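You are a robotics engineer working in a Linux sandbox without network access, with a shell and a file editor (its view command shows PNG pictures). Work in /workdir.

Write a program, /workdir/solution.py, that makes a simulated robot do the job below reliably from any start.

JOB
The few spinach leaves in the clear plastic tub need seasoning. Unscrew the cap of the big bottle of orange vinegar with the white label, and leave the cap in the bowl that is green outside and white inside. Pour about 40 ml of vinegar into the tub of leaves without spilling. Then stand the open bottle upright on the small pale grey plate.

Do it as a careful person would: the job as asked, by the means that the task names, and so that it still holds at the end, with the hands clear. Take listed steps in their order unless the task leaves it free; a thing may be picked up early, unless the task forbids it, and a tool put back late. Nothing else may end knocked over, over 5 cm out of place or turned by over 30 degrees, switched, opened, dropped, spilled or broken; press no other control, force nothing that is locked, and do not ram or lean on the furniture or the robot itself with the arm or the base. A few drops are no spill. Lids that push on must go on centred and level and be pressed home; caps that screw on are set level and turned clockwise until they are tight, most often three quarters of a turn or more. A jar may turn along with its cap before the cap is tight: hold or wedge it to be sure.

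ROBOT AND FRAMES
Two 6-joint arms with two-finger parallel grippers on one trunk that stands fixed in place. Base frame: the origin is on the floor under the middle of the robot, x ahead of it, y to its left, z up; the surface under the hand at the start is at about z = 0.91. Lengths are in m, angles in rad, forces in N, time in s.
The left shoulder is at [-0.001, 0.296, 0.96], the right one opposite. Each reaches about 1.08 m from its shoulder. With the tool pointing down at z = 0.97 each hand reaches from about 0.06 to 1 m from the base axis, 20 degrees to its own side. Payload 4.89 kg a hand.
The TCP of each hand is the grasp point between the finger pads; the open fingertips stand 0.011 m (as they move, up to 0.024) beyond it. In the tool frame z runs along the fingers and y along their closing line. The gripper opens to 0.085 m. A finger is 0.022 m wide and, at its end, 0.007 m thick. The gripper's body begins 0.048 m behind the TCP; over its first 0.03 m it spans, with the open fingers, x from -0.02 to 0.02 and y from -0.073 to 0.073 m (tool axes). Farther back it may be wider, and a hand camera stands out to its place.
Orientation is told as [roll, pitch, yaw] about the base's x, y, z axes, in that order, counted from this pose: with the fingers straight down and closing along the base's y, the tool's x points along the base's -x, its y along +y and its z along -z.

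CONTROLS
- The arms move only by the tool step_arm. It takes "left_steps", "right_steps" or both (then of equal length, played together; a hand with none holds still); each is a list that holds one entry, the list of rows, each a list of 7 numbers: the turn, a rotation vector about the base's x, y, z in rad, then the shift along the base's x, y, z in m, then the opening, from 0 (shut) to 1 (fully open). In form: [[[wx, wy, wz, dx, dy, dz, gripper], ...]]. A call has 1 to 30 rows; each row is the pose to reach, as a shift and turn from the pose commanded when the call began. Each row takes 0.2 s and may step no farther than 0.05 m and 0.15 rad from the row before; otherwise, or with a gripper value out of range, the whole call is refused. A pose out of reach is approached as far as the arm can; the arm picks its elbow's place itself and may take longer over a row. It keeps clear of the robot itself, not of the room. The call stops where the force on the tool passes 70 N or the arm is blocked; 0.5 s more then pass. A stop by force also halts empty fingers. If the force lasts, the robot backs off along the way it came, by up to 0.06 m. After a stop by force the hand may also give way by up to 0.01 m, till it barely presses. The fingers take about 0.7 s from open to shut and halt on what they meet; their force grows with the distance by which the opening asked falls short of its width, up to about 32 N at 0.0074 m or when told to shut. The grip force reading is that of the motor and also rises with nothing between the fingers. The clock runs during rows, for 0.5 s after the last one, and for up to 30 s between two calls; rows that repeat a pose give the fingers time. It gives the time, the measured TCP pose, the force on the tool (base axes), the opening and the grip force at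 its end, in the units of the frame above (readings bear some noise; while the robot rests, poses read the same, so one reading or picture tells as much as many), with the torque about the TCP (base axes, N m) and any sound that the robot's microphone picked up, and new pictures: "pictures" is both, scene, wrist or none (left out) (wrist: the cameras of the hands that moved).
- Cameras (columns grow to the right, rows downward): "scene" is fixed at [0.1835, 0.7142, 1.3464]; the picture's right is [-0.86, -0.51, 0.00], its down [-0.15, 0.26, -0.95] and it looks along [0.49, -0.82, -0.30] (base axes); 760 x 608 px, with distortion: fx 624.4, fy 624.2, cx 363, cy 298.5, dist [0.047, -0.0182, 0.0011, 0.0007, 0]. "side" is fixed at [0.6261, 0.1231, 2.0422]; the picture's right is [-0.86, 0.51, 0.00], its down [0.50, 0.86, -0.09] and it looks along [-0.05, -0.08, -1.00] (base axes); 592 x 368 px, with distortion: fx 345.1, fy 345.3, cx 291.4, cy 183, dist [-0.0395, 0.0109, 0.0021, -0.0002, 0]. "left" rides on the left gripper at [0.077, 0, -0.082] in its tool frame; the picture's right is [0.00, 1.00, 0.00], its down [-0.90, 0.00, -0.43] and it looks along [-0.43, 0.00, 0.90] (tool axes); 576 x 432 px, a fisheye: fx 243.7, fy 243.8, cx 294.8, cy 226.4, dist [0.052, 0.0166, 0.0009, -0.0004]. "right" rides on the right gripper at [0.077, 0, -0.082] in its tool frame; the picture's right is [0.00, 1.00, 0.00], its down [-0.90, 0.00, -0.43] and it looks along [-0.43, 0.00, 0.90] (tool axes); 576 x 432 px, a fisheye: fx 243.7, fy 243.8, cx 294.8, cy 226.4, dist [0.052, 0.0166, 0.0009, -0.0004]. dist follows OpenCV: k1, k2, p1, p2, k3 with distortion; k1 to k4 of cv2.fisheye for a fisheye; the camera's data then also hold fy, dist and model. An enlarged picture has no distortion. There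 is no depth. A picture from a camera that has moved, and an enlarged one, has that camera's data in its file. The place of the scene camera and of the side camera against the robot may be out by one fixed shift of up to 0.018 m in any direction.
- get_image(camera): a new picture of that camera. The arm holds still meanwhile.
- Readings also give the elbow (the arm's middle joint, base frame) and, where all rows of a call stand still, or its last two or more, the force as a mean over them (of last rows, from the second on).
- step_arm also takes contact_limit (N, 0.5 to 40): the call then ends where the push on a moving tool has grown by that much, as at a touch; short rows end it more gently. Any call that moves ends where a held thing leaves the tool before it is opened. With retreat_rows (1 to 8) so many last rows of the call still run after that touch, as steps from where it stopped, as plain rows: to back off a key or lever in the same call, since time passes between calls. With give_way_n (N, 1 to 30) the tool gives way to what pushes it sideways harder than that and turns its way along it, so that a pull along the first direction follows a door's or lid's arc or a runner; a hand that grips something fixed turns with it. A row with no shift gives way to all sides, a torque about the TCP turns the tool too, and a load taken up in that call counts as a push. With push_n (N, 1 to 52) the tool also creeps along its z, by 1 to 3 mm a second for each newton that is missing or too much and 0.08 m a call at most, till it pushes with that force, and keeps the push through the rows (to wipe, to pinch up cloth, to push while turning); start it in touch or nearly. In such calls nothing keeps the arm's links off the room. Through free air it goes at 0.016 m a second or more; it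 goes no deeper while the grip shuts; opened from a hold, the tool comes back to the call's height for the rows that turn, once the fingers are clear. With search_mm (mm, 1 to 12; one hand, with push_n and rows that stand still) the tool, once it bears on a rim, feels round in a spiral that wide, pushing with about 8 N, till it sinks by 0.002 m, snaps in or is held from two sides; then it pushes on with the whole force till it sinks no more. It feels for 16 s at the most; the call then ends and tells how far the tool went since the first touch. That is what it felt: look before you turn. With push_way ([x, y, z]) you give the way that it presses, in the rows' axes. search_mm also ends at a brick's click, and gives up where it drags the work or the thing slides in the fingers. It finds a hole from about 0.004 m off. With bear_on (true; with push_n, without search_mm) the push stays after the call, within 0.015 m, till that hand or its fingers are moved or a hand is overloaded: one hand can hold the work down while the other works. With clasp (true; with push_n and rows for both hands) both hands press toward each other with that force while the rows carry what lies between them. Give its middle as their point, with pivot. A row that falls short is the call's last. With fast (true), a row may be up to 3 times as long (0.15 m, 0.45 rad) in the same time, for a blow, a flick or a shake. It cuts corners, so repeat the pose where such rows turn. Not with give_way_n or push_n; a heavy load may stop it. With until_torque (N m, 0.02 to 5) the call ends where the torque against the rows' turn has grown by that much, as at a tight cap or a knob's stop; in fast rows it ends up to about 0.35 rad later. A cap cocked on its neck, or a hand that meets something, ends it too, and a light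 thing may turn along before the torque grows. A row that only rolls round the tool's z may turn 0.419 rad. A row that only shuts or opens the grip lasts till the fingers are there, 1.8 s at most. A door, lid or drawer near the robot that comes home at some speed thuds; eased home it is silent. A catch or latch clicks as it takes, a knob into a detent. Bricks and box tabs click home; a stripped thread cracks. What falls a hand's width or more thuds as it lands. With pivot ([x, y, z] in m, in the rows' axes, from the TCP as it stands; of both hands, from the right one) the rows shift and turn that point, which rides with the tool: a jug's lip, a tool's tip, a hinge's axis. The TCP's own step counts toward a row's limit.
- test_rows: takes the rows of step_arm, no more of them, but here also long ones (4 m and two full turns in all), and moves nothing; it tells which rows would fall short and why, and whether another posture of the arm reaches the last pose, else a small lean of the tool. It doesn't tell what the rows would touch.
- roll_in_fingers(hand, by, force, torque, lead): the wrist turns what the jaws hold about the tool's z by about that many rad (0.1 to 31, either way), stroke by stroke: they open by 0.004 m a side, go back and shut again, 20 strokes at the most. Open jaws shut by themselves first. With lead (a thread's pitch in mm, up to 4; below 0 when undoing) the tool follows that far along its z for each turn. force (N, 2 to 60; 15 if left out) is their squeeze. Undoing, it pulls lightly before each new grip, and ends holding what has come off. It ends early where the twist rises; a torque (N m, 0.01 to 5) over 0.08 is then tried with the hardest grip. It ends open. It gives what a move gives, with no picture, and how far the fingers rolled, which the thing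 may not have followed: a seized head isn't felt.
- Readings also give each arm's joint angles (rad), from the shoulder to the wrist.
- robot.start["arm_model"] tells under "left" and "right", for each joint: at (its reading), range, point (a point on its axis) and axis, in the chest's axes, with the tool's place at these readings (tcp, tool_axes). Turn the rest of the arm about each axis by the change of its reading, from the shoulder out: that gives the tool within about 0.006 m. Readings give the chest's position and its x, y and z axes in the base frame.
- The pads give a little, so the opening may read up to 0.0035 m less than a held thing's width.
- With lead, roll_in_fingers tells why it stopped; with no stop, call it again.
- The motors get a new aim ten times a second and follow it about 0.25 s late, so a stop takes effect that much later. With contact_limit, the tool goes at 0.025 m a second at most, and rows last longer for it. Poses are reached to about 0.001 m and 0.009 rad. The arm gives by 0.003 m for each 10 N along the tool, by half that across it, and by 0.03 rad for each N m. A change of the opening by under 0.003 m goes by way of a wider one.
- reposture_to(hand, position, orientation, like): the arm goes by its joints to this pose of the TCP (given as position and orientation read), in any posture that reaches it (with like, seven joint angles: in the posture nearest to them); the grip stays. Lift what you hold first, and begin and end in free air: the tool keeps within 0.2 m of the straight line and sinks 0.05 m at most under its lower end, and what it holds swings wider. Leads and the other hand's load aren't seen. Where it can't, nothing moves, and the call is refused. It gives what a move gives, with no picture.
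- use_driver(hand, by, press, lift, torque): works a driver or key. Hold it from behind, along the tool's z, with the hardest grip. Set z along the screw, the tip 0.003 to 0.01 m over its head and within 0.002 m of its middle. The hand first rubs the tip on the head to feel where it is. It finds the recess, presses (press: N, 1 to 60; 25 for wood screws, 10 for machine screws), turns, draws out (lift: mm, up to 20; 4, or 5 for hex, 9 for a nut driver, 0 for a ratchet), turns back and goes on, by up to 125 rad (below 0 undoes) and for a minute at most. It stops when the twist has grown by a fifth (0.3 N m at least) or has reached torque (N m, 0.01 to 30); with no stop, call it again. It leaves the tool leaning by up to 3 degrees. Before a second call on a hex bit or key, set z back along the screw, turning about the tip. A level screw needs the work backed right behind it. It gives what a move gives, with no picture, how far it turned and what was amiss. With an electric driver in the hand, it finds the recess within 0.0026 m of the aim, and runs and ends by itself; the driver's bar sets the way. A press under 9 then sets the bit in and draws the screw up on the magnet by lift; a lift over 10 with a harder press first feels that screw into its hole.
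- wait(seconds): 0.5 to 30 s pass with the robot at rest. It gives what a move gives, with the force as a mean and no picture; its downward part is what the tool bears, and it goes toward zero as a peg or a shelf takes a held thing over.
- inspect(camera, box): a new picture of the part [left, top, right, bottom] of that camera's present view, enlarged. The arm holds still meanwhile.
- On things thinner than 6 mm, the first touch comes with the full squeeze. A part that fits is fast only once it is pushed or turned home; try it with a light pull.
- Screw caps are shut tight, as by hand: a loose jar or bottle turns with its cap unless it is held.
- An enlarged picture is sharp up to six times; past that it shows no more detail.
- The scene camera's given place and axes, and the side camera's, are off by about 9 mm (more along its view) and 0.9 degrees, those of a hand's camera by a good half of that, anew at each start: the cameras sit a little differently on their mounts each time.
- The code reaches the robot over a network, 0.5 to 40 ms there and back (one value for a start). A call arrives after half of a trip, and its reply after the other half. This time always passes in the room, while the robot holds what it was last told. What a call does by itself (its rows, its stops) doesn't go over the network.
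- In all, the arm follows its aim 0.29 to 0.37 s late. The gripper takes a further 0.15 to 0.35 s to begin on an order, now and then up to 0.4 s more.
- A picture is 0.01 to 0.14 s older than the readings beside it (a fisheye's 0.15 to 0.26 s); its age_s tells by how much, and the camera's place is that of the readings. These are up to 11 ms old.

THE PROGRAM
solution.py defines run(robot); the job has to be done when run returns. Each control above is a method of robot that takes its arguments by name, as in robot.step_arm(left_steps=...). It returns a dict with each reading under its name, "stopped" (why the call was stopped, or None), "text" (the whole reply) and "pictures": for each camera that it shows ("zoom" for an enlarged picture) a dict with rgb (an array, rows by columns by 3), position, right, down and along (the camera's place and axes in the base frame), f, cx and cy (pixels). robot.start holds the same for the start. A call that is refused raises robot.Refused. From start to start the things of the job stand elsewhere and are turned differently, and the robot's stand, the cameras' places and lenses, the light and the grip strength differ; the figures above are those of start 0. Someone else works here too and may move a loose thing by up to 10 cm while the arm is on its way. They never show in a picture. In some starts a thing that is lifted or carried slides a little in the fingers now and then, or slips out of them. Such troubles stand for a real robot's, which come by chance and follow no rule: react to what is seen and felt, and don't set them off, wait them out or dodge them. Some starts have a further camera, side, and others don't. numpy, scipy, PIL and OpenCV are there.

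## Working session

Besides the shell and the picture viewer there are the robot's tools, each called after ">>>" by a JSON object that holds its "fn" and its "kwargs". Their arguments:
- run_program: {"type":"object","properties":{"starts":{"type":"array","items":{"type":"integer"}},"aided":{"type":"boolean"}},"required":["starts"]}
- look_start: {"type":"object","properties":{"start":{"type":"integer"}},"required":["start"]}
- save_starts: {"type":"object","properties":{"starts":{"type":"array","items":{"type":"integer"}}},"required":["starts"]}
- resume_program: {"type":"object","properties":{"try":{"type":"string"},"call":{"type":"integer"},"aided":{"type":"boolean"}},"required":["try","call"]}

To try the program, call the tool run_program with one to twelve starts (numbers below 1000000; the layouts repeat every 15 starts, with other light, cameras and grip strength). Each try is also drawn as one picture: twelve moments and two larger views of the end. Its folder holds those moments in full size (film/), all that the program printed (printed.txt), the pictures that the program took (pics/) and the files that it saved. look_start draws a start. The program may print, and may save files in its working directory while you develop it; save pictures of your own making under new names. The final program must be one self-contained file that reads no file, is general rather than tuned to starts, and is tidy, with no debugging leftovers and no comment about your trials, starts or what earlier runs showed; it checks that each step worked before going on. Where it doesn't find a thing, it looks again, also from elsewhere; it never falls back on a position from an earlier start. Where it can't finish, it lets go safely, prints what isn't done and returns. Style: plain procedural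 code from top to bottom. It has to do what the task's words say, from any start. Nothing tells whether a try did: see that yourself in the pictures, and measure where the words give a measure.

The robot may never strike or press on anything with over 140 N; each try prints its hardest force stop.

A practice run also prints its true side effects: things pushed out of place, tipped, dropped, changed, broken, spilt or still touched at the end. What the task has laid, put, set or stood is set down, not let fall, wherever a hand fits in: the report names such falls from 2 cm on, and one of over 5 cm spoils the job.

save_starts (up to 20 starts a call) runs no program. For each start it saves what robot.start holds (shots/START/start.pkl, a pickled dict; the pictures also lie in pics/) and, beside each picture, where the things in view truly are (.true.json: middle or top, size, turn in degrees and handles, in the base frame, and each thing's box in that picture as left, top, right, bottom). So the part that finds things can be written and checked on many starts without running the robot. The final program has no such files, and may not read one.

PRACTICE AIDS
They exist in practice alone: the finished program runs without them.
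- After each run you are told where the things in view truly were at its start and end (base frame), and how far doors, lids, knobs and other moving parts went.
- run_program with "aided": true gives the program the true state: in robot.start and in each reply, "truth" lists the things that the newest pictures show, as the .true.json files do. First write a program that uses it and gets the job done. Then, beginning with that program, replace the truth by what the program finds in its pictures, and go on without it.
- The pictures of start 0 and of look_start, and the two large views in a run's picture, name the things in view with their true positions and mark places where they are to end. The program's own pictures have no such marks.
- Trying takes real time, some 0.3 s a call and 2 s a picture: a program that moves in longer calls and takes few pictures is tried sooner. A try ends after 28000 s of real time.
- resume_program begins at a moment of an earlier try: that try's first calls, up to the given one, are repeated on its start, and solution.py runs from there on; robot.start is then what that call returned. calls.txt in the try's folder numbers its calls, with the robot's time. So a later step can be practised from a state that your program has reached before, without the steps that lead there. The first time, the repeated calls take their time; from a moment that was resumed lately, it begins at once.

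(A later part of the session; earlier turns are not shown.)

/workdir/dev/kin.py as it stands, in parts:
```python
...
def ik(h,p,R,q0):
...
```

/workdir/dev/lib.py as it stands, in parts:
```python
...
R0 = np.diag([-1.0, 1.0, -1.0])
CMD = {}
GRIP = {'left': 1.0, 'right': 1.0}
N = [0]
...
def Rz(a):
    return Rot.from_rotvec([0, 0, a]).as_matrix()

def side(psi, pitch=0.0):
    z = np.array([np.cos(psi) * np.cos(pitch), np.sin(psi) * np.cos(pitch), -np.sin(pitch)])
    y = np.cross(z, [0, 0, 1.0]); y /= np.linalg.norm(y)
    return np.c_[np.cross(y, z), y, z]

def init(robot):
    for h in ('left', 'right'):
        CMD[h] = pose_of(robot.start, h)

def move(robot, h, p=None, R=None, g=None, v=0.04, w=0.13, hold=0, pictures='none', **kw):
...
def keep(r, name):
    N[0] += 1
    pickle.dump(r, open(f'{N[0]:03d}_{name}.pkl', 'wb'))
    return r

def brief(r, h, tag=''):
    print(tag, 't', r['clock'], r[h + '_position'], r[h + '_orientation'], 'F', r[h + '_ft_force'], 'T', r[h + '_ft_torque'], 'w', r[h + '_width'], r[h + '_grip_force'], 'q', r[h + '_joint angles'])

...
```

View /workdir/runs/002_start0/film.png

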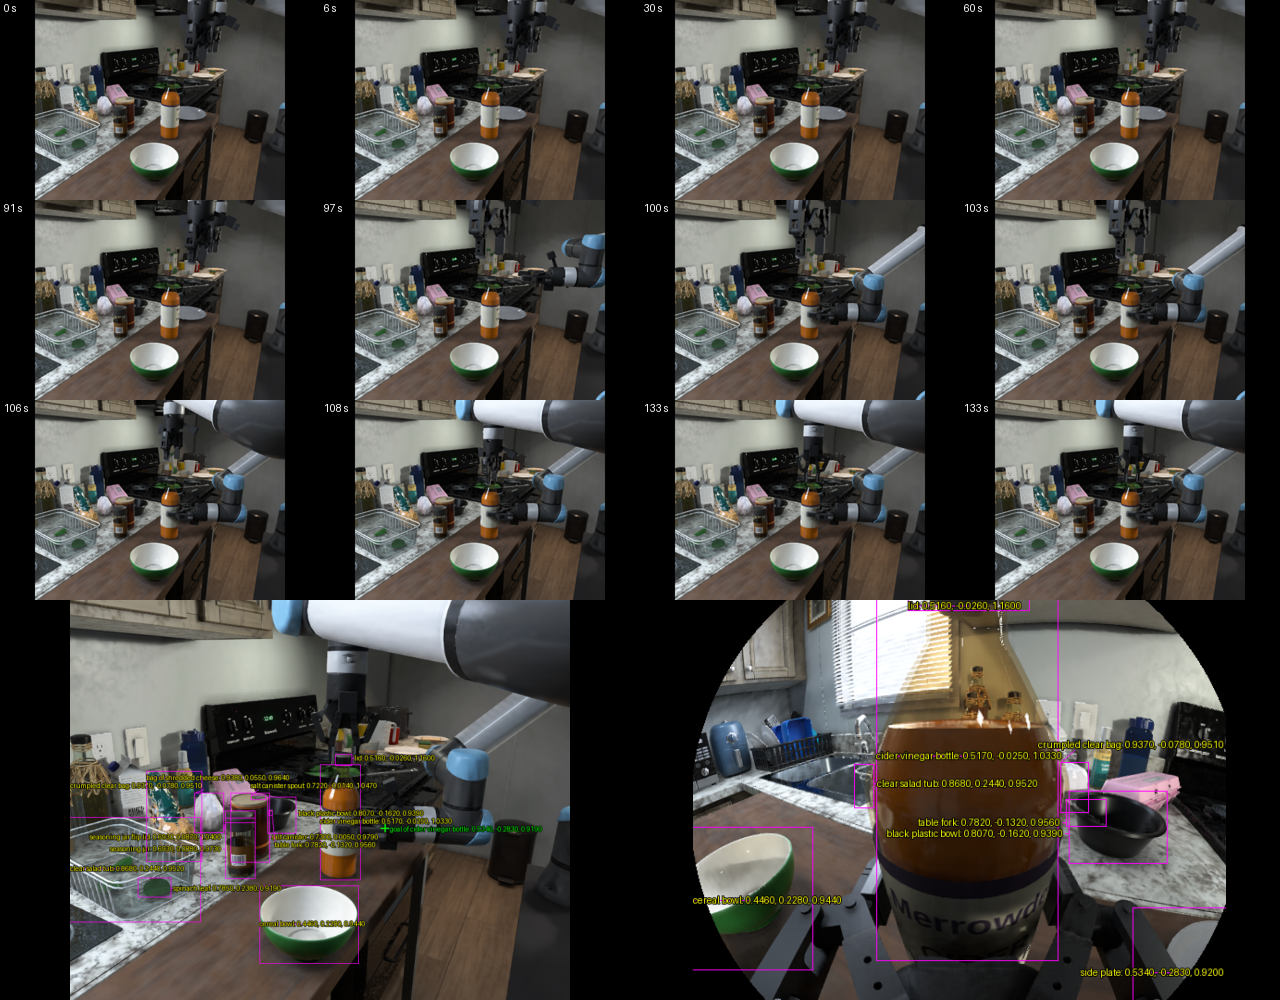

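```bash
cd /workdir; cat > dev/cat.py <<'E'
import sys, cv2, numpy as np
# usage: cat.py cols height files...
cols=int(sys.argv[1]); H=int(sys.argv[2]); ims=[]
for f in sys.argv[3:]:
    im=cv2.imread(f); im=cv2.resize(im,None,fx=H/im.shape[0],fy=H/im.shape[0],interpolation=cv2.INTER_AREA if H<im.shape[0] else cv2.INTER_CUBIC)[:H]
    if im.shape[0]<H: im=np.vstack([im,im[-1:]])
    cv2.putText(im,'/'.join(f.split('/')[-3::2]),(3,14),0,0.45,(0,255,255),1); ims.append(im)
rows=[np.hstack(ims[k:k+cols]) for k in range(0,len(ims),cols)]
W=max(r.shape[1] for r in rows)
cv2.imwrite('/workdir/dev/v.png',np.vstack([np.pad(r,((0,0),(0,W-r.shape[1]),(0,0))) for r in rows]))
E
P=runs/002_start0/pics; python3 dev/cat.py 3 432 $P/002_zoom.png $P/025_zoom.png $P/028_zoom.png $P/019_right.png $P/022_left.png $P/029_left.png; cat $P/002_zoom.json;  python3 -c "
import pickle
r=pickle.load(open('runs/002_start0/002_zoom.pkl','rb')); print(r['text']); print(r['pictures']['zoom']['rgb'].shape)"
```

```text
{"position": [0.1835, 0.7142, 1.3464], "right": [-0.8587, -0.5125, 0.0], "down": [-0.1548, 0.2593, -0.9533], "along": [0.4886, -0.8186, -0.302], "f": 4207.5, "cx": 29.9, "cy": 461.7, "age_s": 0.018}6.74 times; it has an f, cx and cy of its own
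(607, 760, 3)
```

View /workdir/dev/v.png

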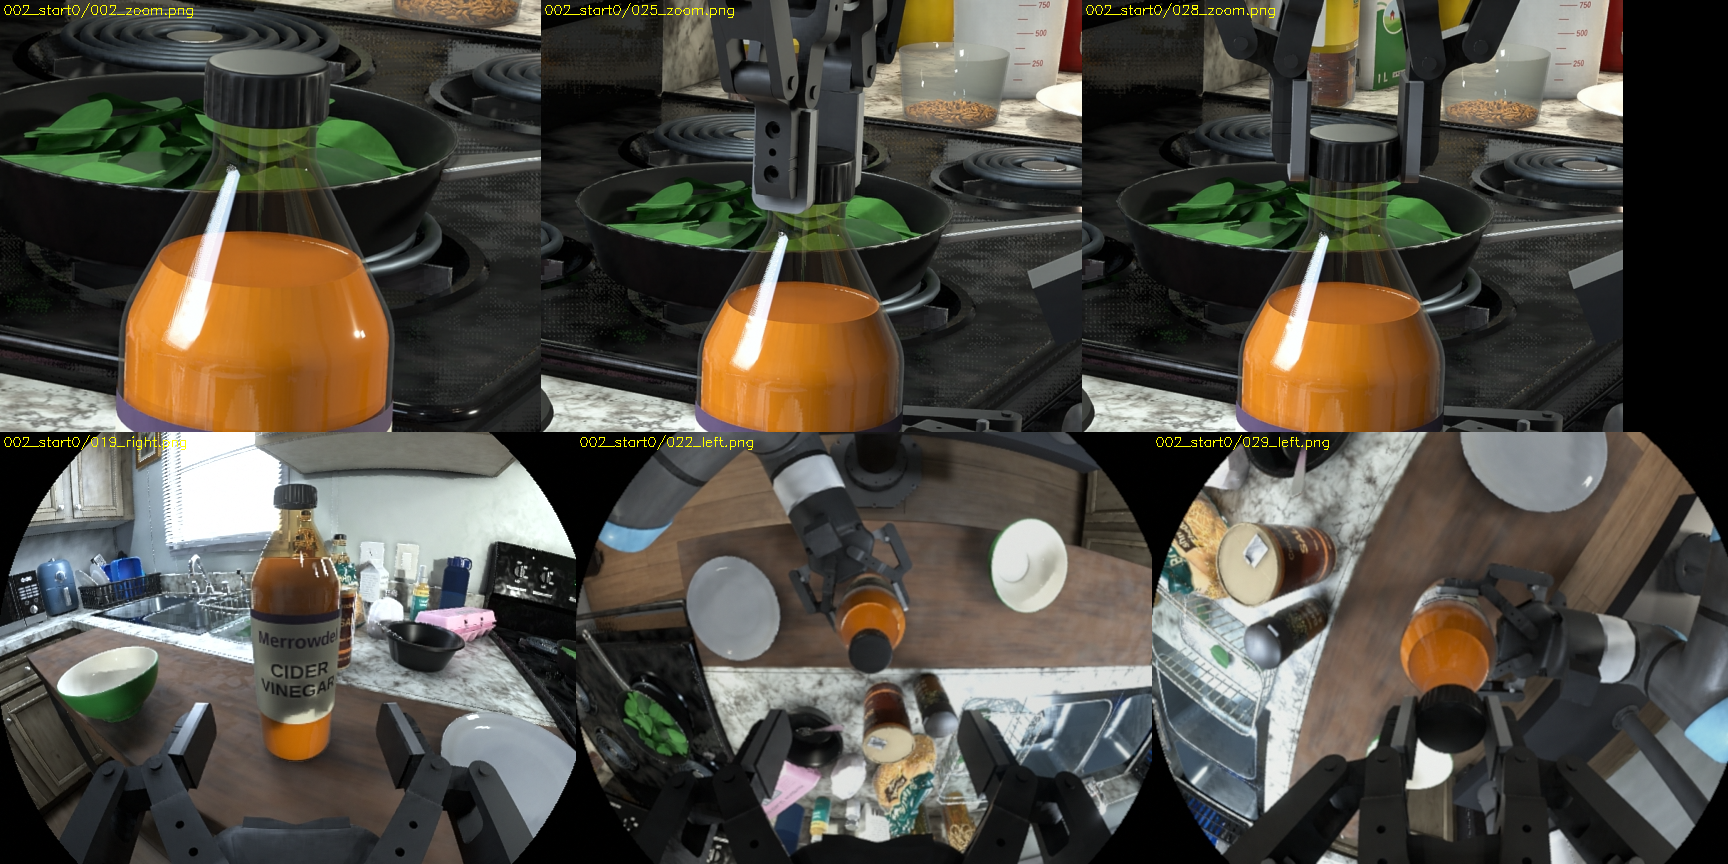

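```bash
cd /workdir; cat > dev/t1.py <<'E'
from kin import *
np.set_printoptions(precision=3,suppress=True,linewidth=150)
for L in [(.84,.245),(.79,.19),(.89,.19),(.89,.26),(.84,.29),(.94,.33)]:
  for psi in [45,60,75,90]:
    out=[]
    for th in [0,40,72]:
      R=side(np.radians(psi))@Rot.from_rotvec([0,0,np.radians(th)]).as_matrix()
      p=np.r_[L,1.13+(72-th)*0.002]-R@[.126,.015,0]
      q,e=ik('right',p,R,[.5,.8,0,1.2,.4,-1.2,0])
    print(L,psi,p,q,round(e,4),'wc',p-.242*R[:,2])
E
cd dev; python3 t1.py; cd ..
cat > dev/e2.py <<'E'
def look_R(eye, tgt, up=(0, 0, 1.0)):
    a = np.array(tgt) - eye; a /= np.linalg.norm(a)
    r = np.cross(a, up); r /= np.linalg.norm(r); d = np.cross(a, r)
    C = np.array([[0, 1, 0], [-0.9026, 0, -0.4304], [-0.4304, 0, 0.9026]])
    R = np.c_[r, d, a] @ C
    R = Rot.from_matrix(R).as_matrix()
    return eye - R @ [0.077, 0, -0.082], R

def run(robot):
    init(robot); GRIP['left'] = GRIP['right'] = 0.0
    bowl = np.array([0.446, 0.228]); tub = np.array([0.868, 0.244])
    p, R = CMD['left']
    r = keep(move(robot, 'left', p + [0, 0, 0.05], v=0.015, pictures='wrist'), 'lift')
    r = keep(move(robot, 'left', np.r_[bowl, 1.2], R0, pictures='wrist'), 'overbowl')
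    r = keep(move(robot, 'left', np.r_[bowl, 0.97], pictures='wrist'), 'inbowl')
    r = move(robot, 'left', np.r_[bowl, 0.925], v=0.004, contact_limit=4); brief(r, 'left', 'touch')
    r = keep(move(robot, 'left', g=0.6, hold=1, pictures='wrist'), 'rel')
    r = keep(move(robot, 'left', np.r_[bowl, 1.1], pictures='wrist'), 'up')
    r = keep(move(robot, 'left', [0.55, 0.45, 1.25], g=1.0, pictures='wrist'), 'away')
    p, R = CMD['right']
    keep(robot.get_image(camera='right'), 'r')
    keep(robot.inspect(camera='right', box=[180, 0, 410, 200]), 'rz')
    r = move(robot, 'right', p + [0, 0, 0.16], R, v=0.02); brief(r, 'right', 'lifted')
    for k in range(6):
        r = robot.wait(seconds=5); print('w5', r['right_mean force'], r['right_ft_torque'])
    for k in range(3):
        r = robot.wait(seconds=30); print('w30', r['right_mean force'], r['right_ft_torque'])
    keep(robot.inspect(camera='right', box=[180, 0, 410, 200]), 'rz')
    psi = np.radians(60); Rs = side(psi)
    L = np.r_[tub + [-0.03, 0], 1.12]
    def pose(th):
        R = Rs @ Rz(np.radians(th))
        return L + [0, 0, max(0, 55 - th) * 0.003] - R @ [0.126, 0.015, 0], R
    r = move(robot, 'right', *pose(0), v=0.025, w=0.08); brief(r, 'right', 'over')
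    r = robot.wait(seconds=30); print('w30', r['right_mean force'], r['right_ft_torque'])
    e = np.array([0.70, 0.55, 1.30])
    move(robot, 'left', [0.6, 0.5, 1.25], Rz(np.radians(120)) @ R0)
    r = keep(move(robot, 'left', *look_R(e, L - [0, 0, 0.05]), pictures='both'), 'watch'); brief(r, 'left')
    for th in (20, 40, 48, 52, 55, 58, 60, 62, 64, 66, 68, 70):
        r = keep(move(robot, 'right', *pose(th), v=0.02, w=0.04, pictures='wrist'), f'th{th}')
        keep(robot.inspect(camera='left', box=[190, 110, 400, 330]), 'lz')
        a = robot.wait(seconds=3)
        r = robot.wait(seconds=20); print(th, a['right_mean force'], r['right_mean force'], r['right_ft_torque'], r['right_position'], r['right_orientation'], r.get('sound'))
    print(r['truth'])
    r = move(robot, 'right', *pose(45), v=0.02, w=0.06)
    r = move(robot, 'right', *pose(0), v=0.02, w=0.06)
    r = robot.wait(seconds=30); print('w30', r['right_mean force'], r['right_ft_torque'])
    keep(robot.inspect(camera='right', box=[180, 0, 410, 200]), 'rz')
E
cat dev/lib.py dev/e2.py > solution.py
```

```text
(0.84, 0.245) 45 [0.752 0.333 1.105] [ 0.668  1.116  0.     0.304 -0.151 -1.454  1.257] 0.0 wc [0.581 0.162 1.105]
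(0.84, 0.245) 60 [0.732 0.307 1.105] [ 0.576  0.977  0.     0.574 -0.02  -1.1    1.257] 0.0 wc [0.611 0.098 1.105]
(0.84, 0.245) 75 [0.72  0.277 1.105] [ 0.482  0.976  0.     0.576 -0.019 -0.744  1.257] 0.0 wc [0.657 0.043 1.105]
(0.84, 0.245) 90 [0.716 0.245 1.105] [ 0.401  1.11   0.     0.316 -0.145 -0.4    1.257] 0.0 wc [0.716 0.003 1.105]
(0.79, 0.19) 45 [0.702 0.278 1.105] [ 0.651  0.801  0.     0.899  0.129 -1.436  1.257] 0.0 wc [0.531 0.107 1.105]
(0.79, 0.19) 60 [0.682 0.252 1.105] [ 0.548  0.73   0.     1.024  0.183 -1.071  1.257] 0.0 wc [0.561 0.043 1.105]
(0.79, 0.19) 75 [0.67  0.222 1.105] [ 0.444  0.732  0.     1.021  0.181 -0.706  1.257] 0.0 wc [ 0.607 -0.012  1.105]
(0.79, 0.19) 90 [0.666 0.19  1.105] [ 0.356  0.807  0.     0.889  0.124 -0.356  1.257] 0.0 wc [ 0.666 -0.052  1.105]
(0.89, 0.19) 45 [0.802 0.278 1.105] [ 0.572  1.087  0.     0.362 -0.122 -1.357  1.257] 0.0 wc [0.631 0.107 1.105]
(0.89, 0.19) 60 [0.782 0.252 1.105] [ 0.478  0.988  0.     0.553 -0.03  -1.002  1.257] 0.0 wc [0.661 0.043 1.105]
(0.89, 0.19) 75 [0.77  0.222 1.105] [ 0.387  1.02   0.     0.492 -0.059 -0.649  1.257] 0.0 wc [ 0.707 -0.012  1.105]
(0.89, 0.19) 90 [0.766 0.19  1.105] [ 0.312  1.268  0.     0.    -0.281 -0.315  1.277] 0.0028 wc [ 0.766 -0.052  1.105]
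(0.89, 0.26) 45 [0.802 0.348 1.105] [ 0.639  1.289  0.     0.    -0.236 -1.423  1.263] 0.0298 wc [0.631 0.177 1.105]
(0.89, 0.26) 60 [0.782 0.322 1.105] [ 0.558  1.274  0.     0.    -0.278 -1.088  1.265] 0.0101 wc [0.661 0.113 1.105]
(0.89, 0.26) 75 [0.77  0.292 1.105] [ 0.47   1.274  0.     0.    -0.27  -0.744  1.277] 0.0103 wc [0.707 0.058 1.105]
(0.89, 0.26) 90 [0.766 0.26  1.105] [ 0.394  1.289  0.     0.    -0.153 -0.426  1.375] 0.0246 wc [0.766 0.018 1.105]
(0.84, 0.29) 45 [0.752 0.378 1.105] [ 0.708  1.282  0.     0.    -0.257 -1.489  1.259] 0.0205 wc [0.581 0.207 1.105]
(0.84, 0.29) 60 [0.732 0.352 1.105] [ 0.625  1.184  0.     0.169 -0.219 -1.148  1.257] 0.0 wc [0.611 0.143 1.105]
(0.84, 0.29) 75 [0.72  0.322 1.105] [ 0.534  1.145  0.     0.246 -0.179 -0.795  1.257] 0.0 wc [0.657 0.088 1.105]
(0.84, 0.29) 90 [0.716 0.29  1.105] [ 0.453  1.274  0.     0.    -0.253 -0.466  1.296] 0.0094 wc [0.716 0.048 1.105]
(0.94, 0.33) 45 [0.852 0.418 1.105] [ 0.654  1.336  0.     0.    -0.101 -1.432  1.275] 0.1048 wc [0.681 0.247 1.105]
(0.94, 0.33) 60 [0.832 0.392 1.105] [ 0.592  1.324  0.     0.    -0.125 -1.16   1.308] 0.0812 wc [0.711 0.183 1.105]
(0.94, 0.33) 75 [0.82  0.362 1.105] [ 0.519  1.321  0.     0.    -0.099 -0.86   1.36 ] 0.0745 wc [0.757 0.128 1.105]
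(0.94, 0.33) 90 [0.816 0.33  1.105] [ 0.443  1.335  0.     0.     0.052 -0.55   1.511] 0.0818 wc [0.816 0.088 1.105]
```

>>> {"fn": "resume_program", "kwargs": {"try": "002_start0", "call": 20, "aided": true}}

```text
start 0: the program ran to its end; ended at 658 s after 76 calls; force stops 0; side effects: salad tub was pushed out of place; vinegar bottle is still touched; picture: runs/003_start0/film.png
truly, at the start (base frame, m): cider vinegar bottle middle [0.517, -0.026, 1.033], turned 37.0 degrees; cereal bowl middle [0.446, 0.228, 0.944], turned -176.0 degrees; clear salad tub middle [0.868, 0.244, 0.952], turned 174.0 degrees; side plate middle [0.534, -0.283, 0.92], turned 170.0 degrees; lid middle [0.517, -0.026, 1.152], turned 37.0 degrees; seasoning jar flip lid middle [0.693, 0.087, 1.04], turned to -0.0 degrees (shut 0.0, open 150.0); salt canister spout middle [0.722, -0.014, 1.047], turned to -0.0 degrees (shut 0.0, open 60.0); seasoning jar middle [0.693, 0.088, 0.973], turned -20.0 degrees
truly, at the end (base frame, m): cider vinegar bottle middle [0.811, 0.24, 1.164], turned 71.0 degrees; cereal bowl middle [0.446, 0.228, 0.944], turned -176.0 degrees; clear salad tub middle [0.763, 0.278, 0.954], turned 174.0 degrees; side plate middle [0.534, -0.283, 0.92], turned 170.0 degrees; seasoning jar flip lid middle [0.693, 0.087, 1.04], turned to -0.0 degrees (shut 0.0, open 150.0); spinach leaf middle [0.81, 0.253, 0.92], turned 166.0 degrees; spinach leaf middle [0.755, 0.297, 0.92], turned 157.0 degrees; seasoning jar middle [0.693, 0.088, 0.973], turned -20.0 degrees; spinach leaf middle [0.655, 0.278, 0.921], turned -119.0 degrees; salt canister spout middle [0.722, -0.014, 1.047], turned to -0.0 degrees (shut 0.0, open 60.0); bag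 of shredded cheese middle [0.938, 0.055, 0.964]; salt canister middle [0.73, 0.005, 0.979], turned -24.0 degrees; short pepper oil bottle middle [1.106, 0.231, 1.036], turned -40.0 degrees; tall pepper oil bottle middle [1.186, 0.246, 1.082], turned -40.0 degrees; wide herb oil bottle middle [1.159, 0.111, 1.038], turned -40.0 degrees; crumpled clear bag middle [0.937, -0.078, 0.951]
truly, parts that move: seasoning jar flip lid turns from 0 (shut) to 150 (open) degrees: -0 at the start, -0 to -0 on the way, -0 at the end; salt canister spout turns from 0 (shut) to 60 (open) degrees: -0 at the start, -0 to -0 on the way, -0 at the end; tap spout turns from 0 (shut) to -65 (open) degrees: 0 at the start, 0 to 0 on the way, 0 at the end
0, 'foot_top_z': [1.008, 1.177]}, {'name': 'cereal bowl', 'centre': [0.446, 0.228, 0.944], 'size': [0.15, 0.148, 0.068], 'yaw': -176.0, 'tilt': 0, 'foot_top_z': [0.91, 0.978]}, {'name': 'clear salad tub', 'centre': [0.763, 0.278, 0.954], 'size': [0.29, 0.17, 0.085], 'yaw': 174.0, 'tilt': 1, 'foot_top_z': [0.91, 0.998]}, {'name': 'side plate', 'centre': [0.534, -0.283, 0.92], 'size': [0.2, 0.197, 0.02], 'yaw': 170.0, 'tilt': 0, 'foot_top_z': [0.91, 0.93]}, {'name': 'spinach leaf', 'centre': [0.755, 0.297, 0.92], 'size': [0.067, 0.048, 0.009], 'yaw': 157.0, 'tilt': 3, 'foot_top_z': [0.913, 0.927]}, {'name': 'spinach leaf', 'centre': [0.655, 0.278, 0.921], 'size': [0.061, 0.047, 0.011], 'yaw': -119.0, 'tilt': 19, 'foot_top_z': [0.907, 0.934]}, {'name': 'spinach leaf', 'centre': [0.81, 0.253, 0.92], 'size': [0.071, 0.037, 0.009], 'yaw': 166.0, 'tilt': 6, 'foot_top_z': [0.911, 0.928]}, {'name': 'seasoning jar flip lid', 'centre': [0.693, 0.087, 1.04], 'handles': [[0.682, 0.059, 1.04]], 'moves': 'turns', 'axis': [-0.94, 0.34, 0.0], 'pivot': [0.703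, 0.115, 1.036], 'now': -0.0, 'shut_open': [0.0, 150.0]}, {'name': 'seasoning jar', 'centre': [0.693, 0.088, 0.973], 'size': [0.058, 0.057, 0.126], 'yaw': -20.0, 'tilt': 0, 'foot_top_z': [0.91, 1.036]}, {'name': 'salt canister spout', 'centre': [0.722, -0.014, 1.047], 'handles': [[0.726, -0.004, 1.051]], 'moves': 'turns', 'axis': [0.91, -0.41, 0.0], 'pivot': [0.716, -0.026, 1.048], 'now': -0.0, 'shut_open': [0.0, 60.0]}, {'name': 'salt canister', 'centre': [0.73, 0.005, 0.979], 'size': [0.084, 0.084, 0.138], 'yaw': -24.0, 'tilt': 0, 'foot_top_z': [0.91, 1.048]}, {'name': 'lid', 'centre': [0.447, 0.229, 0.925], 'size': [0.035, 0.034, 0.015], 'yaw': -144.0, 'tilt': 0, 'foot_top_z': [0.918, 0.933]}, {'name': 'bag of shredded cheese', 'centre': [0.938, 0.055, 0.964], 'corners': [[1.029, 0.041, 0.947], [0.86, 0.128, 0.928], [0.828, 0.074, 0.93], [0.997, -0.016, 0.929]], 'top_z': 1.075}, {'name': 'short pepper oil bottle', 'centre': [1.106, 0.231, 1.036], 'size': [0.066, 0.066, 0.252], 'yaw': -40.0, 'tilt': 0, 'foot_top_z': [0.91, 1.162]}, {'name': 'tap spout', 'centre': [1.069, 0.675, 1.05], 'handles': [[1.101, 0.69, 1.055]], 'moves': 'turns', 'axis': [0.0, 0.0, 1.0], 'pivot': [1.168, 0.72, 0.963], 'now': 0.0, 'shut_open': [0.0, -65.0]}, {'name': 'table fork', 'centre': [0.782, -0.132, 0.956], 'size': [0.176, 0.024, 0.009], 'yaw': -50.0, 'tilt': 30, 'foot_top_z': [0.908, 1.003]}]
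w30 [0.04, 0.0, -11.36] [0.01, -0.01, -0.03]
```

```bash
cd /workdir; cut -c1-260 runs/003_start0/printed.txt; ls runs/003_start0/pics | grep png | tr '\n' ' '
```

```text
STOPPED stopped in row 10 (left hand): the force on the tool changed by as much as was asked; the commanded pose now lies on the row's line, as far along as the tool got
touch t 143.2 [0.4472, 0.2286, 0.9413] [0.002, -0.002, 0.0] F [-0.6, 0.0, 1.2] T [-0.03, 0.03, -0.02] w 0.0346 32.3 q [0.145, -0.061, 0.0, 2.171, 2.112, 1.573, 0.145]
lifted t 151.0 [0.5185, -0.0246, 1.1883] [-1.908, 1.567, 1.667] F [0.4, 0.5, -11.9] T [0.01, -0.01, 0.0] w 0.0769 31.8 q [0.527, -0.061, 0.0, 1.88, 0.248, -1.665, 0.002]
w5 [-0.07, 0.13, -11.43] [0.05, -0.01, -0.02]
w5 [0.02, -0.14, -11.24] [0.02, -0.03, -0.01]
w5 [0.02, -0.08, -11.36] [-0.02, 0.03, 0.0]
w5 [0.08, 0.03, -11.34] [-0.01, 0.01, -0.02]
w5 [-0.02, -0.08, -11.44] [0.02, 0.03, 0.0]
w5 [-0.06, 0.03, -11.32] [0.0, -0.03, -0.01]
w30 [-0.03, 0.02, -11.43] [-0.05, 0.02, -0.02]
w30 [-0.01, -0.01, -11.4] [0.01, -0.02, -0.02]
w30 [0.05, -0.02, -11.39] [0.0, 0.02, -0.01]
over t 279.8 [0.8121, 0.24, 1.1601] [2.452, 1.567, 0.328] F [0.4, -0.5, -11.2] T [0.01, 0.0, 0.02] w 0.0769 31.8 q [0.454, 1.178, 0.0, 0.037, -0.353, -1.007, 0.0]
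w30 [0.06, 0.02, -11.37] [0.0, 0.05, -0.01]
 t 317.3 [0.7289, 0.4867, 1.2113] [0.0, 1.412, 1.997] F [0.5, 0.1, 0.0] T [0.0, 0.01, -0.01] w 0.085 0.1 q [-0.675, 0.428, 0.0, 1.176, 0.611, 0.295, 0.559]
20 [-0.12, -0.09, -11.36] [0.02, -0.02, -11.42] [-0.04, -0.09, -0.02] [0.7757, 0.2613, 1.1108] [-1.558, 1.223, 2.606] None
40 [-0.07, 0.16, -11.5] [-0.04, -0.02, -11.35] [-0.04, -0.14, 0.02] [0.7442, 0.2788, 1.0782] [-1.541, 0.878, 2.618] None
48 [0.09, 0.03, -11.22] [0.04, 0.05, -11.4] [-0.07, -0.16, 0.03] [0.7341, 0.2844, 1.0675] [-1.543, 0.733, 2.617] None
52 [-0.11, 0.09, -11.46] [0.03, 0.03, -11.46] [-0.11, -0.18, 0.0] [0.731, 0.2867, 1.0631] [-1.541, 0.663, 2.618] None
55 [-0.07, -0.05, -11.27] [-0.04, 0.01, -11.43] [-0.09, -0.14, -0.02] [0.7277, 0.2882, 1.0606] [-1.545, 0.616, 2.615] None
58 [0.03, -0.07, -11.49] [0.0, 0.0, -11.39] [-0.1, -0.15, 0.02] [0.7251, 0.2896, 1.067] [-1.543, 0.56, 2.616] None
60 [-0.06, -0.11, -11.43] [-0.03, -0.02, -11.41] [-0.08, -0.17, 0.02] [0.7238, 0.2912, 1.0708] [-1.545, 0.527, 2.615] None
62 [0.05, 0.08, -11.44] [0.01, -0.01, -11.46] [-0.09, -0.19, 0.0] [0.7229, 0.292, 1.0744] [-1.547, 0.494, 2.615] None
64 [-0.04, 0.08, -11.32] [0.01, -0.01, -11.44] [-0.09, -0.15, -0.03] [0.7208, 0.2926, 1.0784] [-1.544, 0.454, 2.614] None
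66 [0.08, -0.08, -11.41] [0.04, 0.03, -11.38] [-0.13, -0.19, -0.01] [0.7195, 0.2932, 1.0822] [-1.545, 0.421, 2.614] None
68 [0.02, 0.07, -11.43] [-0.04, 0.02, -11.38] [-0.1, -0.16, -0.02] [0.7188, 0.2938, 1.0866] [-1.544, 0.386, 2.614] None
70 [-0.08, 0.02, -11.52] [0.1, -0.01, -11.38] [-0.13, -0.18, -0.01] [0.718, 0.2942, 1.0914] [-1.546, 0.351, 2.614] None
[{'name': 'cider vinegar bottle', 'centre': [0.721, 0.292, 1.093], 'size': [0.078, 0.076, 0.246], 'yaw': 63.0, 'tilt': 70, 'foot_top_z': [1.008, 1.177]}, {'name': 'cereal bowl', 'centre': [0.446, 0.228, 0.944], 'size': [0.15, 0.148, 0.068], 'yaw': -176.0, 'til
w30 [0.04, 0.0, -11.36] [0.01, -0.01, -0.03]
031_left.png 032_left.png 033_left.png 036_left.png 037_left.png 038_left.png 040_right.png 041_zoom.png 058_zoom.png 063_left.png 063_scene.png 064_right.png 065_zoom.png 069_right.png 070_zoom.png 074_right.png 075_zoom.png 079_right.png 080_zoom.png 084_right.png 085_zoom.png 089_right.png 090_zoom.png 094_right.png 095_zoom.png 099_right.png 100_zoom.png 103_right.png 104_zoom.png 108_right.png 109_zoom.png 113_right.png 114_zoom.png 117_right.png 118_zoom.png 126_zoom.png 
```

View /workdir/runs/003_start0/film.png

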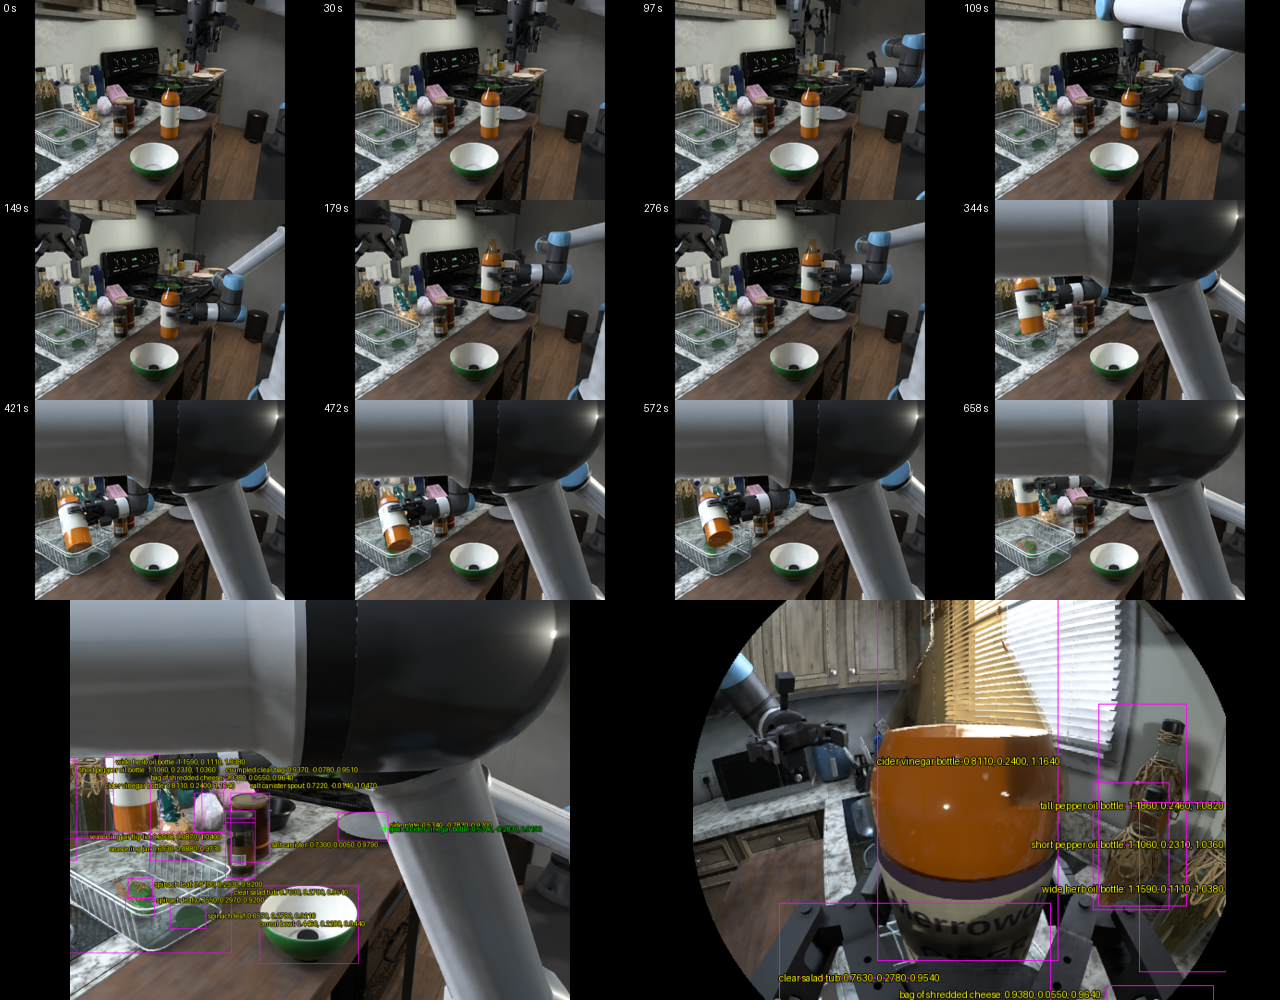

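```bash
cd /workdir; P=runs/003_start0/pics; python3 dev/cat.py 4 360 $P/090_zoom.png $P/109_zoom.png $P/114_zoom.png $P/118_zoom.png $P/063_left.png $P/117_right.png $P/058_zoom.png $P/126_zoom.png
```

```text
(no output)
```

View /workdir/dev/v.png

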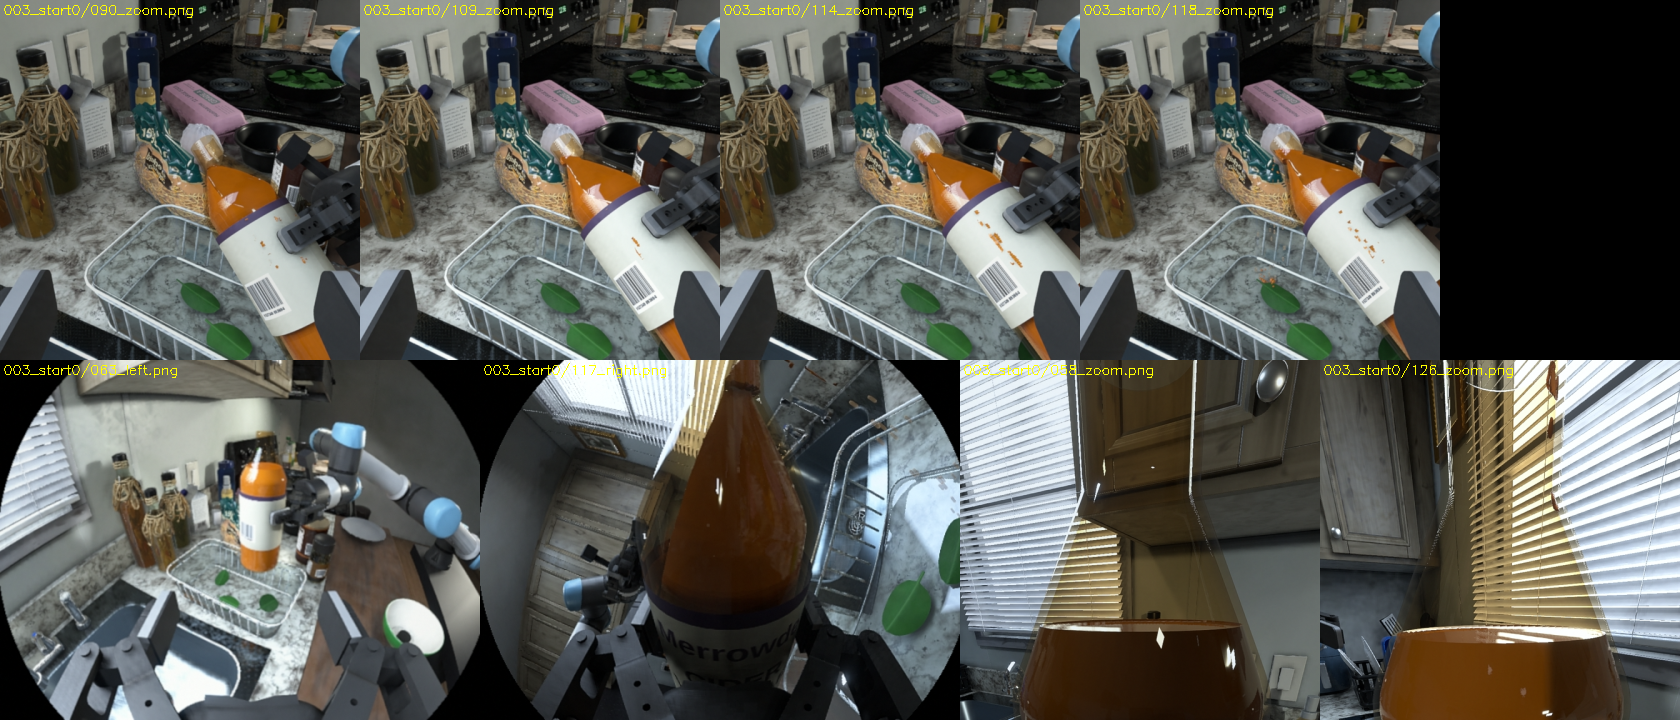

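```bash
cd /workdir
python3 - <<'E'
import pickle,cv2,numpy as np
r=pickle.load(open('runs/002_start0/002_zoom.pkl','rb')); p=r['pictures']['zoom']
im=p['rgb'][:,:,::-1].copy()
im=np.clip(255*(im/255.)**0.6,0,255).astype(np.uint8)
S=1.6
im=cv2.resize(im,None,fx=S,fy=S,interpolation=cv2.INTER_CUBIC)
def proj(P):
    d=P-p['position']; z=d@p['along']
    return np.c_[p['cx']+p['f']*(d@p['right'])/z,p['cy']+p['f']*(d@p['down'])/z]
top=proj(np.array([[.517,-.026,1.159]]))[0]; print(top)
off=np.array([375,96])-top
t=np.linspace(0,2*np.pi,60)
for z,rad,c in [(1.159,.0172,0),(1.144,.0175,0),(1.134,.0145,0),(1.103,.029,1),(1.094,.0355,0),(1.080,.038,0),(1.053,.0387,0)]:
    q=(proj(np.c_[.517+rad*np.cos(t),-.026+rad*np.sin(t),z+0*t])+off)*S
    for a in q: cv2.circle(im,(int(a[0]),int(a[1])),1,(0,255,255) if c==0 else (255,0,0),-1)
cv2.imwrite('dev/v.png',im[:,200:1000])
E
```

```text
[503.80751518 130.84141378]
```

View /workdir/dev/v.png

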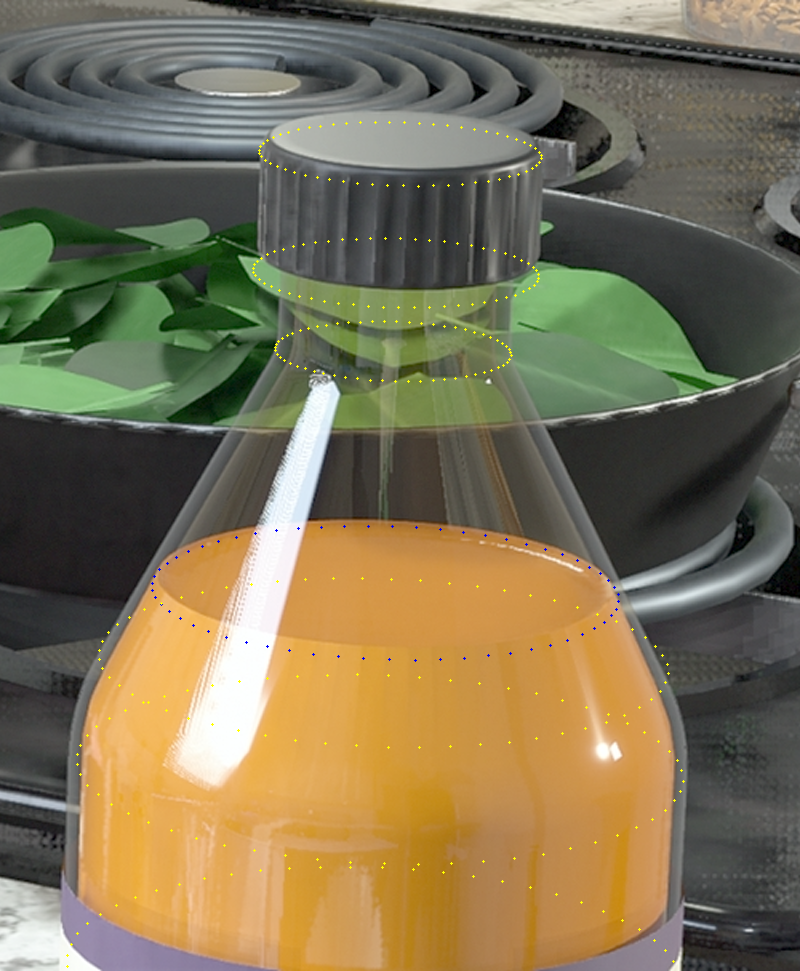

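```bash
cd /workdir; cat > dev/vol.py <<'E'
import numpy as np
Z=np.array([0.004,0.168,0.176,0.1925,0.224,0.246]); RR=np.array([.0365,.0365,.035,.0288,.0125,.0125])
z=np.linspace(Z[0],Z[-1],1000); r=np.interp(z,Z,RR); dz=z[1]-z[0]
def up(h): return (np.pi*r[z<=h]**2).sum()*dz*1e6
def held(th):
    d=RR[-1]-(Z[-1]-z)/np.tan(th)   # liquid where y>d
    u=np.clip(d/r,-1,1)
    return (r*r*(np.arccos(u)-u*np.sqrt(1-u*u))).sum()*dz*1e6
if __name__=='__main__':
    V=up(.1925); print(V, up(.246))
    for t in range(60,88,1): print(t, round(V-held(np.radians(t)),1), end='; ')
    print()
    for h in np.arange(.1925,.172,-.002): print(round(h,4), round(V-up(h),1),end='; ')
E
python3 dev/vol.py
```

```text
772.1747634757353 827.2004234127224
60 -31.5; 61 -28.3; 62 -24.8; 63 -20.9; 64 -16.6; 65 -11.8; 66 -6.5; 67 -0.7; 68 5.7; 69 12.9; 70 20.9; 71 29.8; 72 39.8; 73 51.1; 74 63.9; 75 78.6; 76 95.4; 77 114.9; 78 137.8; 79 164.8; 80 195.2; 81 227.6; 82 261.5; 83 296.4; 84 332.0; 85 368.0; 86 404.2; 87 440.3; 
0.1925 0.0; 0.1905 5.8; 0.1885 11.3; 0.1865 17.0; 0.1845 23.0; 0.1825 30.1; 0.1805 36.7; 0.1785 43.6; 0.1765 50.9; 0.1745 59.3; 0.1725 66.9; 
```

```bash
cd /workdir; cat > dev/e3.py <<'E'
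def look_R(eye, tgt, up=(0, 0, 1.0)):
    a = np.array(tgt) - eye; a /= np.linalg.norm(a)
    r = np.cross(a, up); r /= np.linalg.norm(r); d = np.cross(a, r)
    C = np.array([[0, 1, 0], [-0.9026, 0, -0.4304], [-0.4304, 0, 0.9026]])
    R = np.c_[r, d, a] @ C
    R = Rot.from_matrix(R).as_matrix()
    return eye - R @ [0.077, 0, -0.082], R

def weigh(robot, n=2):
    w = [robot.wait(seconds=30)['right_mean force'][2] for k in range(n)]
    print('weight', w, np.mean(w))

def run(robot):
    init(robot); GRIP['left'] = GRIP['right'] = 0.0
    bowl = np.array([0.446, 0.228]); tub = np.array([0.868, 0.244])
    p, R = CMD['left']
    r = move(robot, 'left', p + [0, 0, 0.05], v=0.015)
    r = move(robot, 'left', np.r_[bowl, 1.2], R0)
    r = move(robot, 'left', np.r_[bowl, 0.944])
    r = move(robot, 'left', g=0.6, hold=1)
    r = move(robot, 'left', np.r_[bowl, 1.1])
    r = move(robot, 'left', [0.6, 0.5, 1.25], Rz(np.radians(120)) @ R0, g=1.0)
    psi = np.radians(65); Rs = side(psi)
    L = np.r_[tub + [-0.05, 0], 1.125]
    e = np.array([0.80, 0.53, 1.22])
    r = move(robot, 'left', *look_R(e, L - [0, 0, 0.05])); brief(r, 'left')
    p, R = CMD['right']
    r = move(robot, 'right', p + [0, 0, 0.16], R, v=0.02); brief(r, 'right', 'lifted')
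    keep(robot.inspect(camera='right', box=[180, 50, 410, 330]), 'rz')
    def pose(th):
        R = Rs @ Rz(np.radians(th))
        R6 = Rs @ Rz(np.radians(max(th, 65)))
        return L + [0, 0, max(0, 65 - th) * 0.0012] - R6 @ [0.126, 0.015, 0], R
    r = move(robot, 'right', *pose(0), v=0.025, w=0.08); brief(r, 'right', 'over')
    keep(robot.inspect(camera='right', box=[180, 50, 410, 330]), 'rz')
    r = move(robot, 'right', *pose(65), v=0.02, w=0.08); brief(r, 'right', '65')
    r = keep(move(robot, 'right', *pose(74), v=0.02, w=0.05), 'go'); brief(r, 'right', '74')
    for k in range(10):
        r = keep(robot.inspect(camera='left', box=[190, 130, 400, 380]), 'lz')
        r = robot.wait(seconds=0.5 if k < 6 else 2); print(r['clock'], r['right_mean force'])
    weigh(robot)
    keep(robot.inspect(camera='left', box=[190, 130, 400, 380]), 'lz')
    keep(robot.get_image(camera='right'), 'r')
    r = move(robot, 'right', *pose(65), v=0.02, w=0.08)
    r = move(robot, 'right', *pose(0), v=0.02, w=0.08)
    keep(robot.inspect(camera='right', box=[180, 50, 410, 330]), 'rz')
    keep(robot.inspect(camera='left', box=[150, 50, 450, 380]), 'lz')
E
cat dev/lib.py dev/e3.py > solution.py
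```

```text
(no output)
```

>>> {"fn": "resume_program", "kwargs": {"try": "002_start0", "call": 20}}

```text
start 0: the program ran to its end; ended at 245 s after 41 calls; force stops 0; side effects: vinegar bottle is still touched; picture: runs/004_start0/film.png
truly, at the start (base frame, m): cider vinegar bottle middle [0.517, -0.026, 1.033], turned 37.0 degrees; cereal bowl middle [0.446, 0.228, 0.944], turned -176.0 degrees; clear salad tub middle [0.868, 0.244, 0.952], turned 174.0 degrees; side plate middle [0.534, -0.283, 0.92], turned 170.0 degrees; lid middle [0.517, -0.026, 1.152], turned 37.0 degrees; seasoning jar flip lid middle [0.693, 0.087, 1.04], turned to -0.0 degrees (shut 0.0, open 150.0); salt canister spout middle [0.722, -0.014, 1.047], turned to -0.0 degrees (shut 0.0, open 60.0); seasoning jar middle [0.693, 0.088, 0.973], turned -20.0 degrees
truly, at the end (base frame, m): cider vinegar bottle middle [0.71, 0.295, 1.167], turned 77.0 degrees; cereal bowl middle [0.446, 0.228, 0.944], turned -176.0 degrees; clear salad tub middle [0.868, 0.244, 0.952], turned 174.0 degrees; side plate middle [0.534, -0.283, 0.92], turned 170.0 degrees; seasoning jar flip lid middle [0.693, 0.087, 1.04], turned to -0.0 degrees (shut 0.0, open 150.0); spinach leaf middle [0.786, 0.238, 0.921], turned -122.0 degrees; seasoning jar middle [0.693, 0.088, 0.973], turned -20.0 degrees; spinach leaf middle [0.877, 0.273, 0.918], turned 169.0 degrees; salt canister spout middle [0.722, -0.014, 1.047], turned to -0.0 degrees (shut 0.0, open 60.0); spinach leaf middle [0.931, 0.199, 0.918], turned 99.0 degrees; salt canister middle [0.73, 0.005, 0.979], turned -24.0 degrees; tap spout middle [1.069, 0.675, 1.05], turned to 0.0 degrees (shut 0.0, open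 -65.0); lid middle [0.448, 0.228, 0.925], turned -144.0 degrees; bag of shredded cheese middle [0.938, 0.055, 0.964]; short pepper oil bottle middle [1.106, 0.231, 1.036], turned -40.0 degrees; cold tap middle [1.163, 0.62, 0.958], turned to 0.0 degrees (shut 0.0, open 80.0)
truly, parts that move: seasoning jar flip lid turns from 0 (shut) to 150 (open) degrees: -0 at the start, -0 to -0 on the way, -0 at the end; salt canister spout turns from 0 (shut) to 60 (open) degrees: -0 at the start, -0 to -0 on the way, -0 at the end; tap spout turns from 0 (shut) to -65 (open) degrees: 0 at the start, 0 to 0 on the way, 0 at the end; cold tap turns from 0 (shut) to 80 (open) degrees: 0 at the start, 0 to 0 on the way, 0 at the end
 t 151.4 [0.8078, 0.4522, 1.1418] [0.025, 1.545, 1.661] F [-1.4, 1.0, 0.1] T [-0.01, 0.02, 0.03] w 0.0854 0.0 q [-0.531, 1.171, 0.0, 0.08, -0.26, 0.464, 0.054]
lifted t 153.7 [0.5176, -0.024, 1.1888] [-1.885, 1.567, 1.69] F [-0.3, 0.6, -10.9] T [-0.05, -0.01, -0.02] w 0.0769 31.6 q [0.529, -0.063, 0.0, 1.88, 0.248, -1.667, 0.002]
over t 157.5 [0.709, 0.2949, 1.1633] [-0.199, 1.565, -2.211] F [0.3, 0.7, -10.9] T [-0.02, 0.01, 0.0] w 0.0769 31.7 q [0.555, 0.911, 0.0, 0.548, -0.117, -0.997, -0.002]
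65 t 161.2 [0.708, 0.2949, 1.0849] [-1.567, 0.44, 2.707] F [-0.6, 0.3, -11.4] T [-0.1, -0.2, -0.03] w 0.0769 32.2 q [0.555, 0.908, 0.0, 0.756, 0.089, -0.99, 1.129]
74 t 162.7 [0.7049, 0.2967, 1.105] [-1.569, 0.284, 2.707] F [0.2, 0.3, -11.6] T [-0.1, -0.2, 0.02] w 0.0769 31.3 q [0.559, 0.897, 0.0, 0.723, 0.047, -0.993, 1.286]
163.8 [0.17, -0.02, -11.27]
164.8 [-0.03, -0.13, -11.55]
165.9 [-0.03, -0.02, -11.14]
166.9 [0.12, 0.1, -11.14]
167.9 [-0.02, 0.04, -11.18]
169.0 [-0.12, -0.46, -11.25]
171.5 [-0.01, -0.05, -11.04]
174.1 [0.01, 0.1, -10.78]
176.6 [0.11, 0.0, -10.73]
179.2 [-0.15, -0.01, -11.19]
weight [-10.98, -11.01] -10.995000000000001
```

```bash
cd /workdir; R=$(ls -d runs/* | tail -1); echo $R; ls $R/pics | grep png | tr '\n' ' '
```

```text
runs/004_start0
042_zoom.png 044_zoom.png 048_zoom.png 050_zoom.png 052_zoom.png 054_zoom.png 056_zoom.png 058_zoom.png 060_zoom.png 063_zoom.png 065_zoom.png 067_zoom.png 073_zoom.png 074_right.png 077_zoom.png 078_zoom.png 
```

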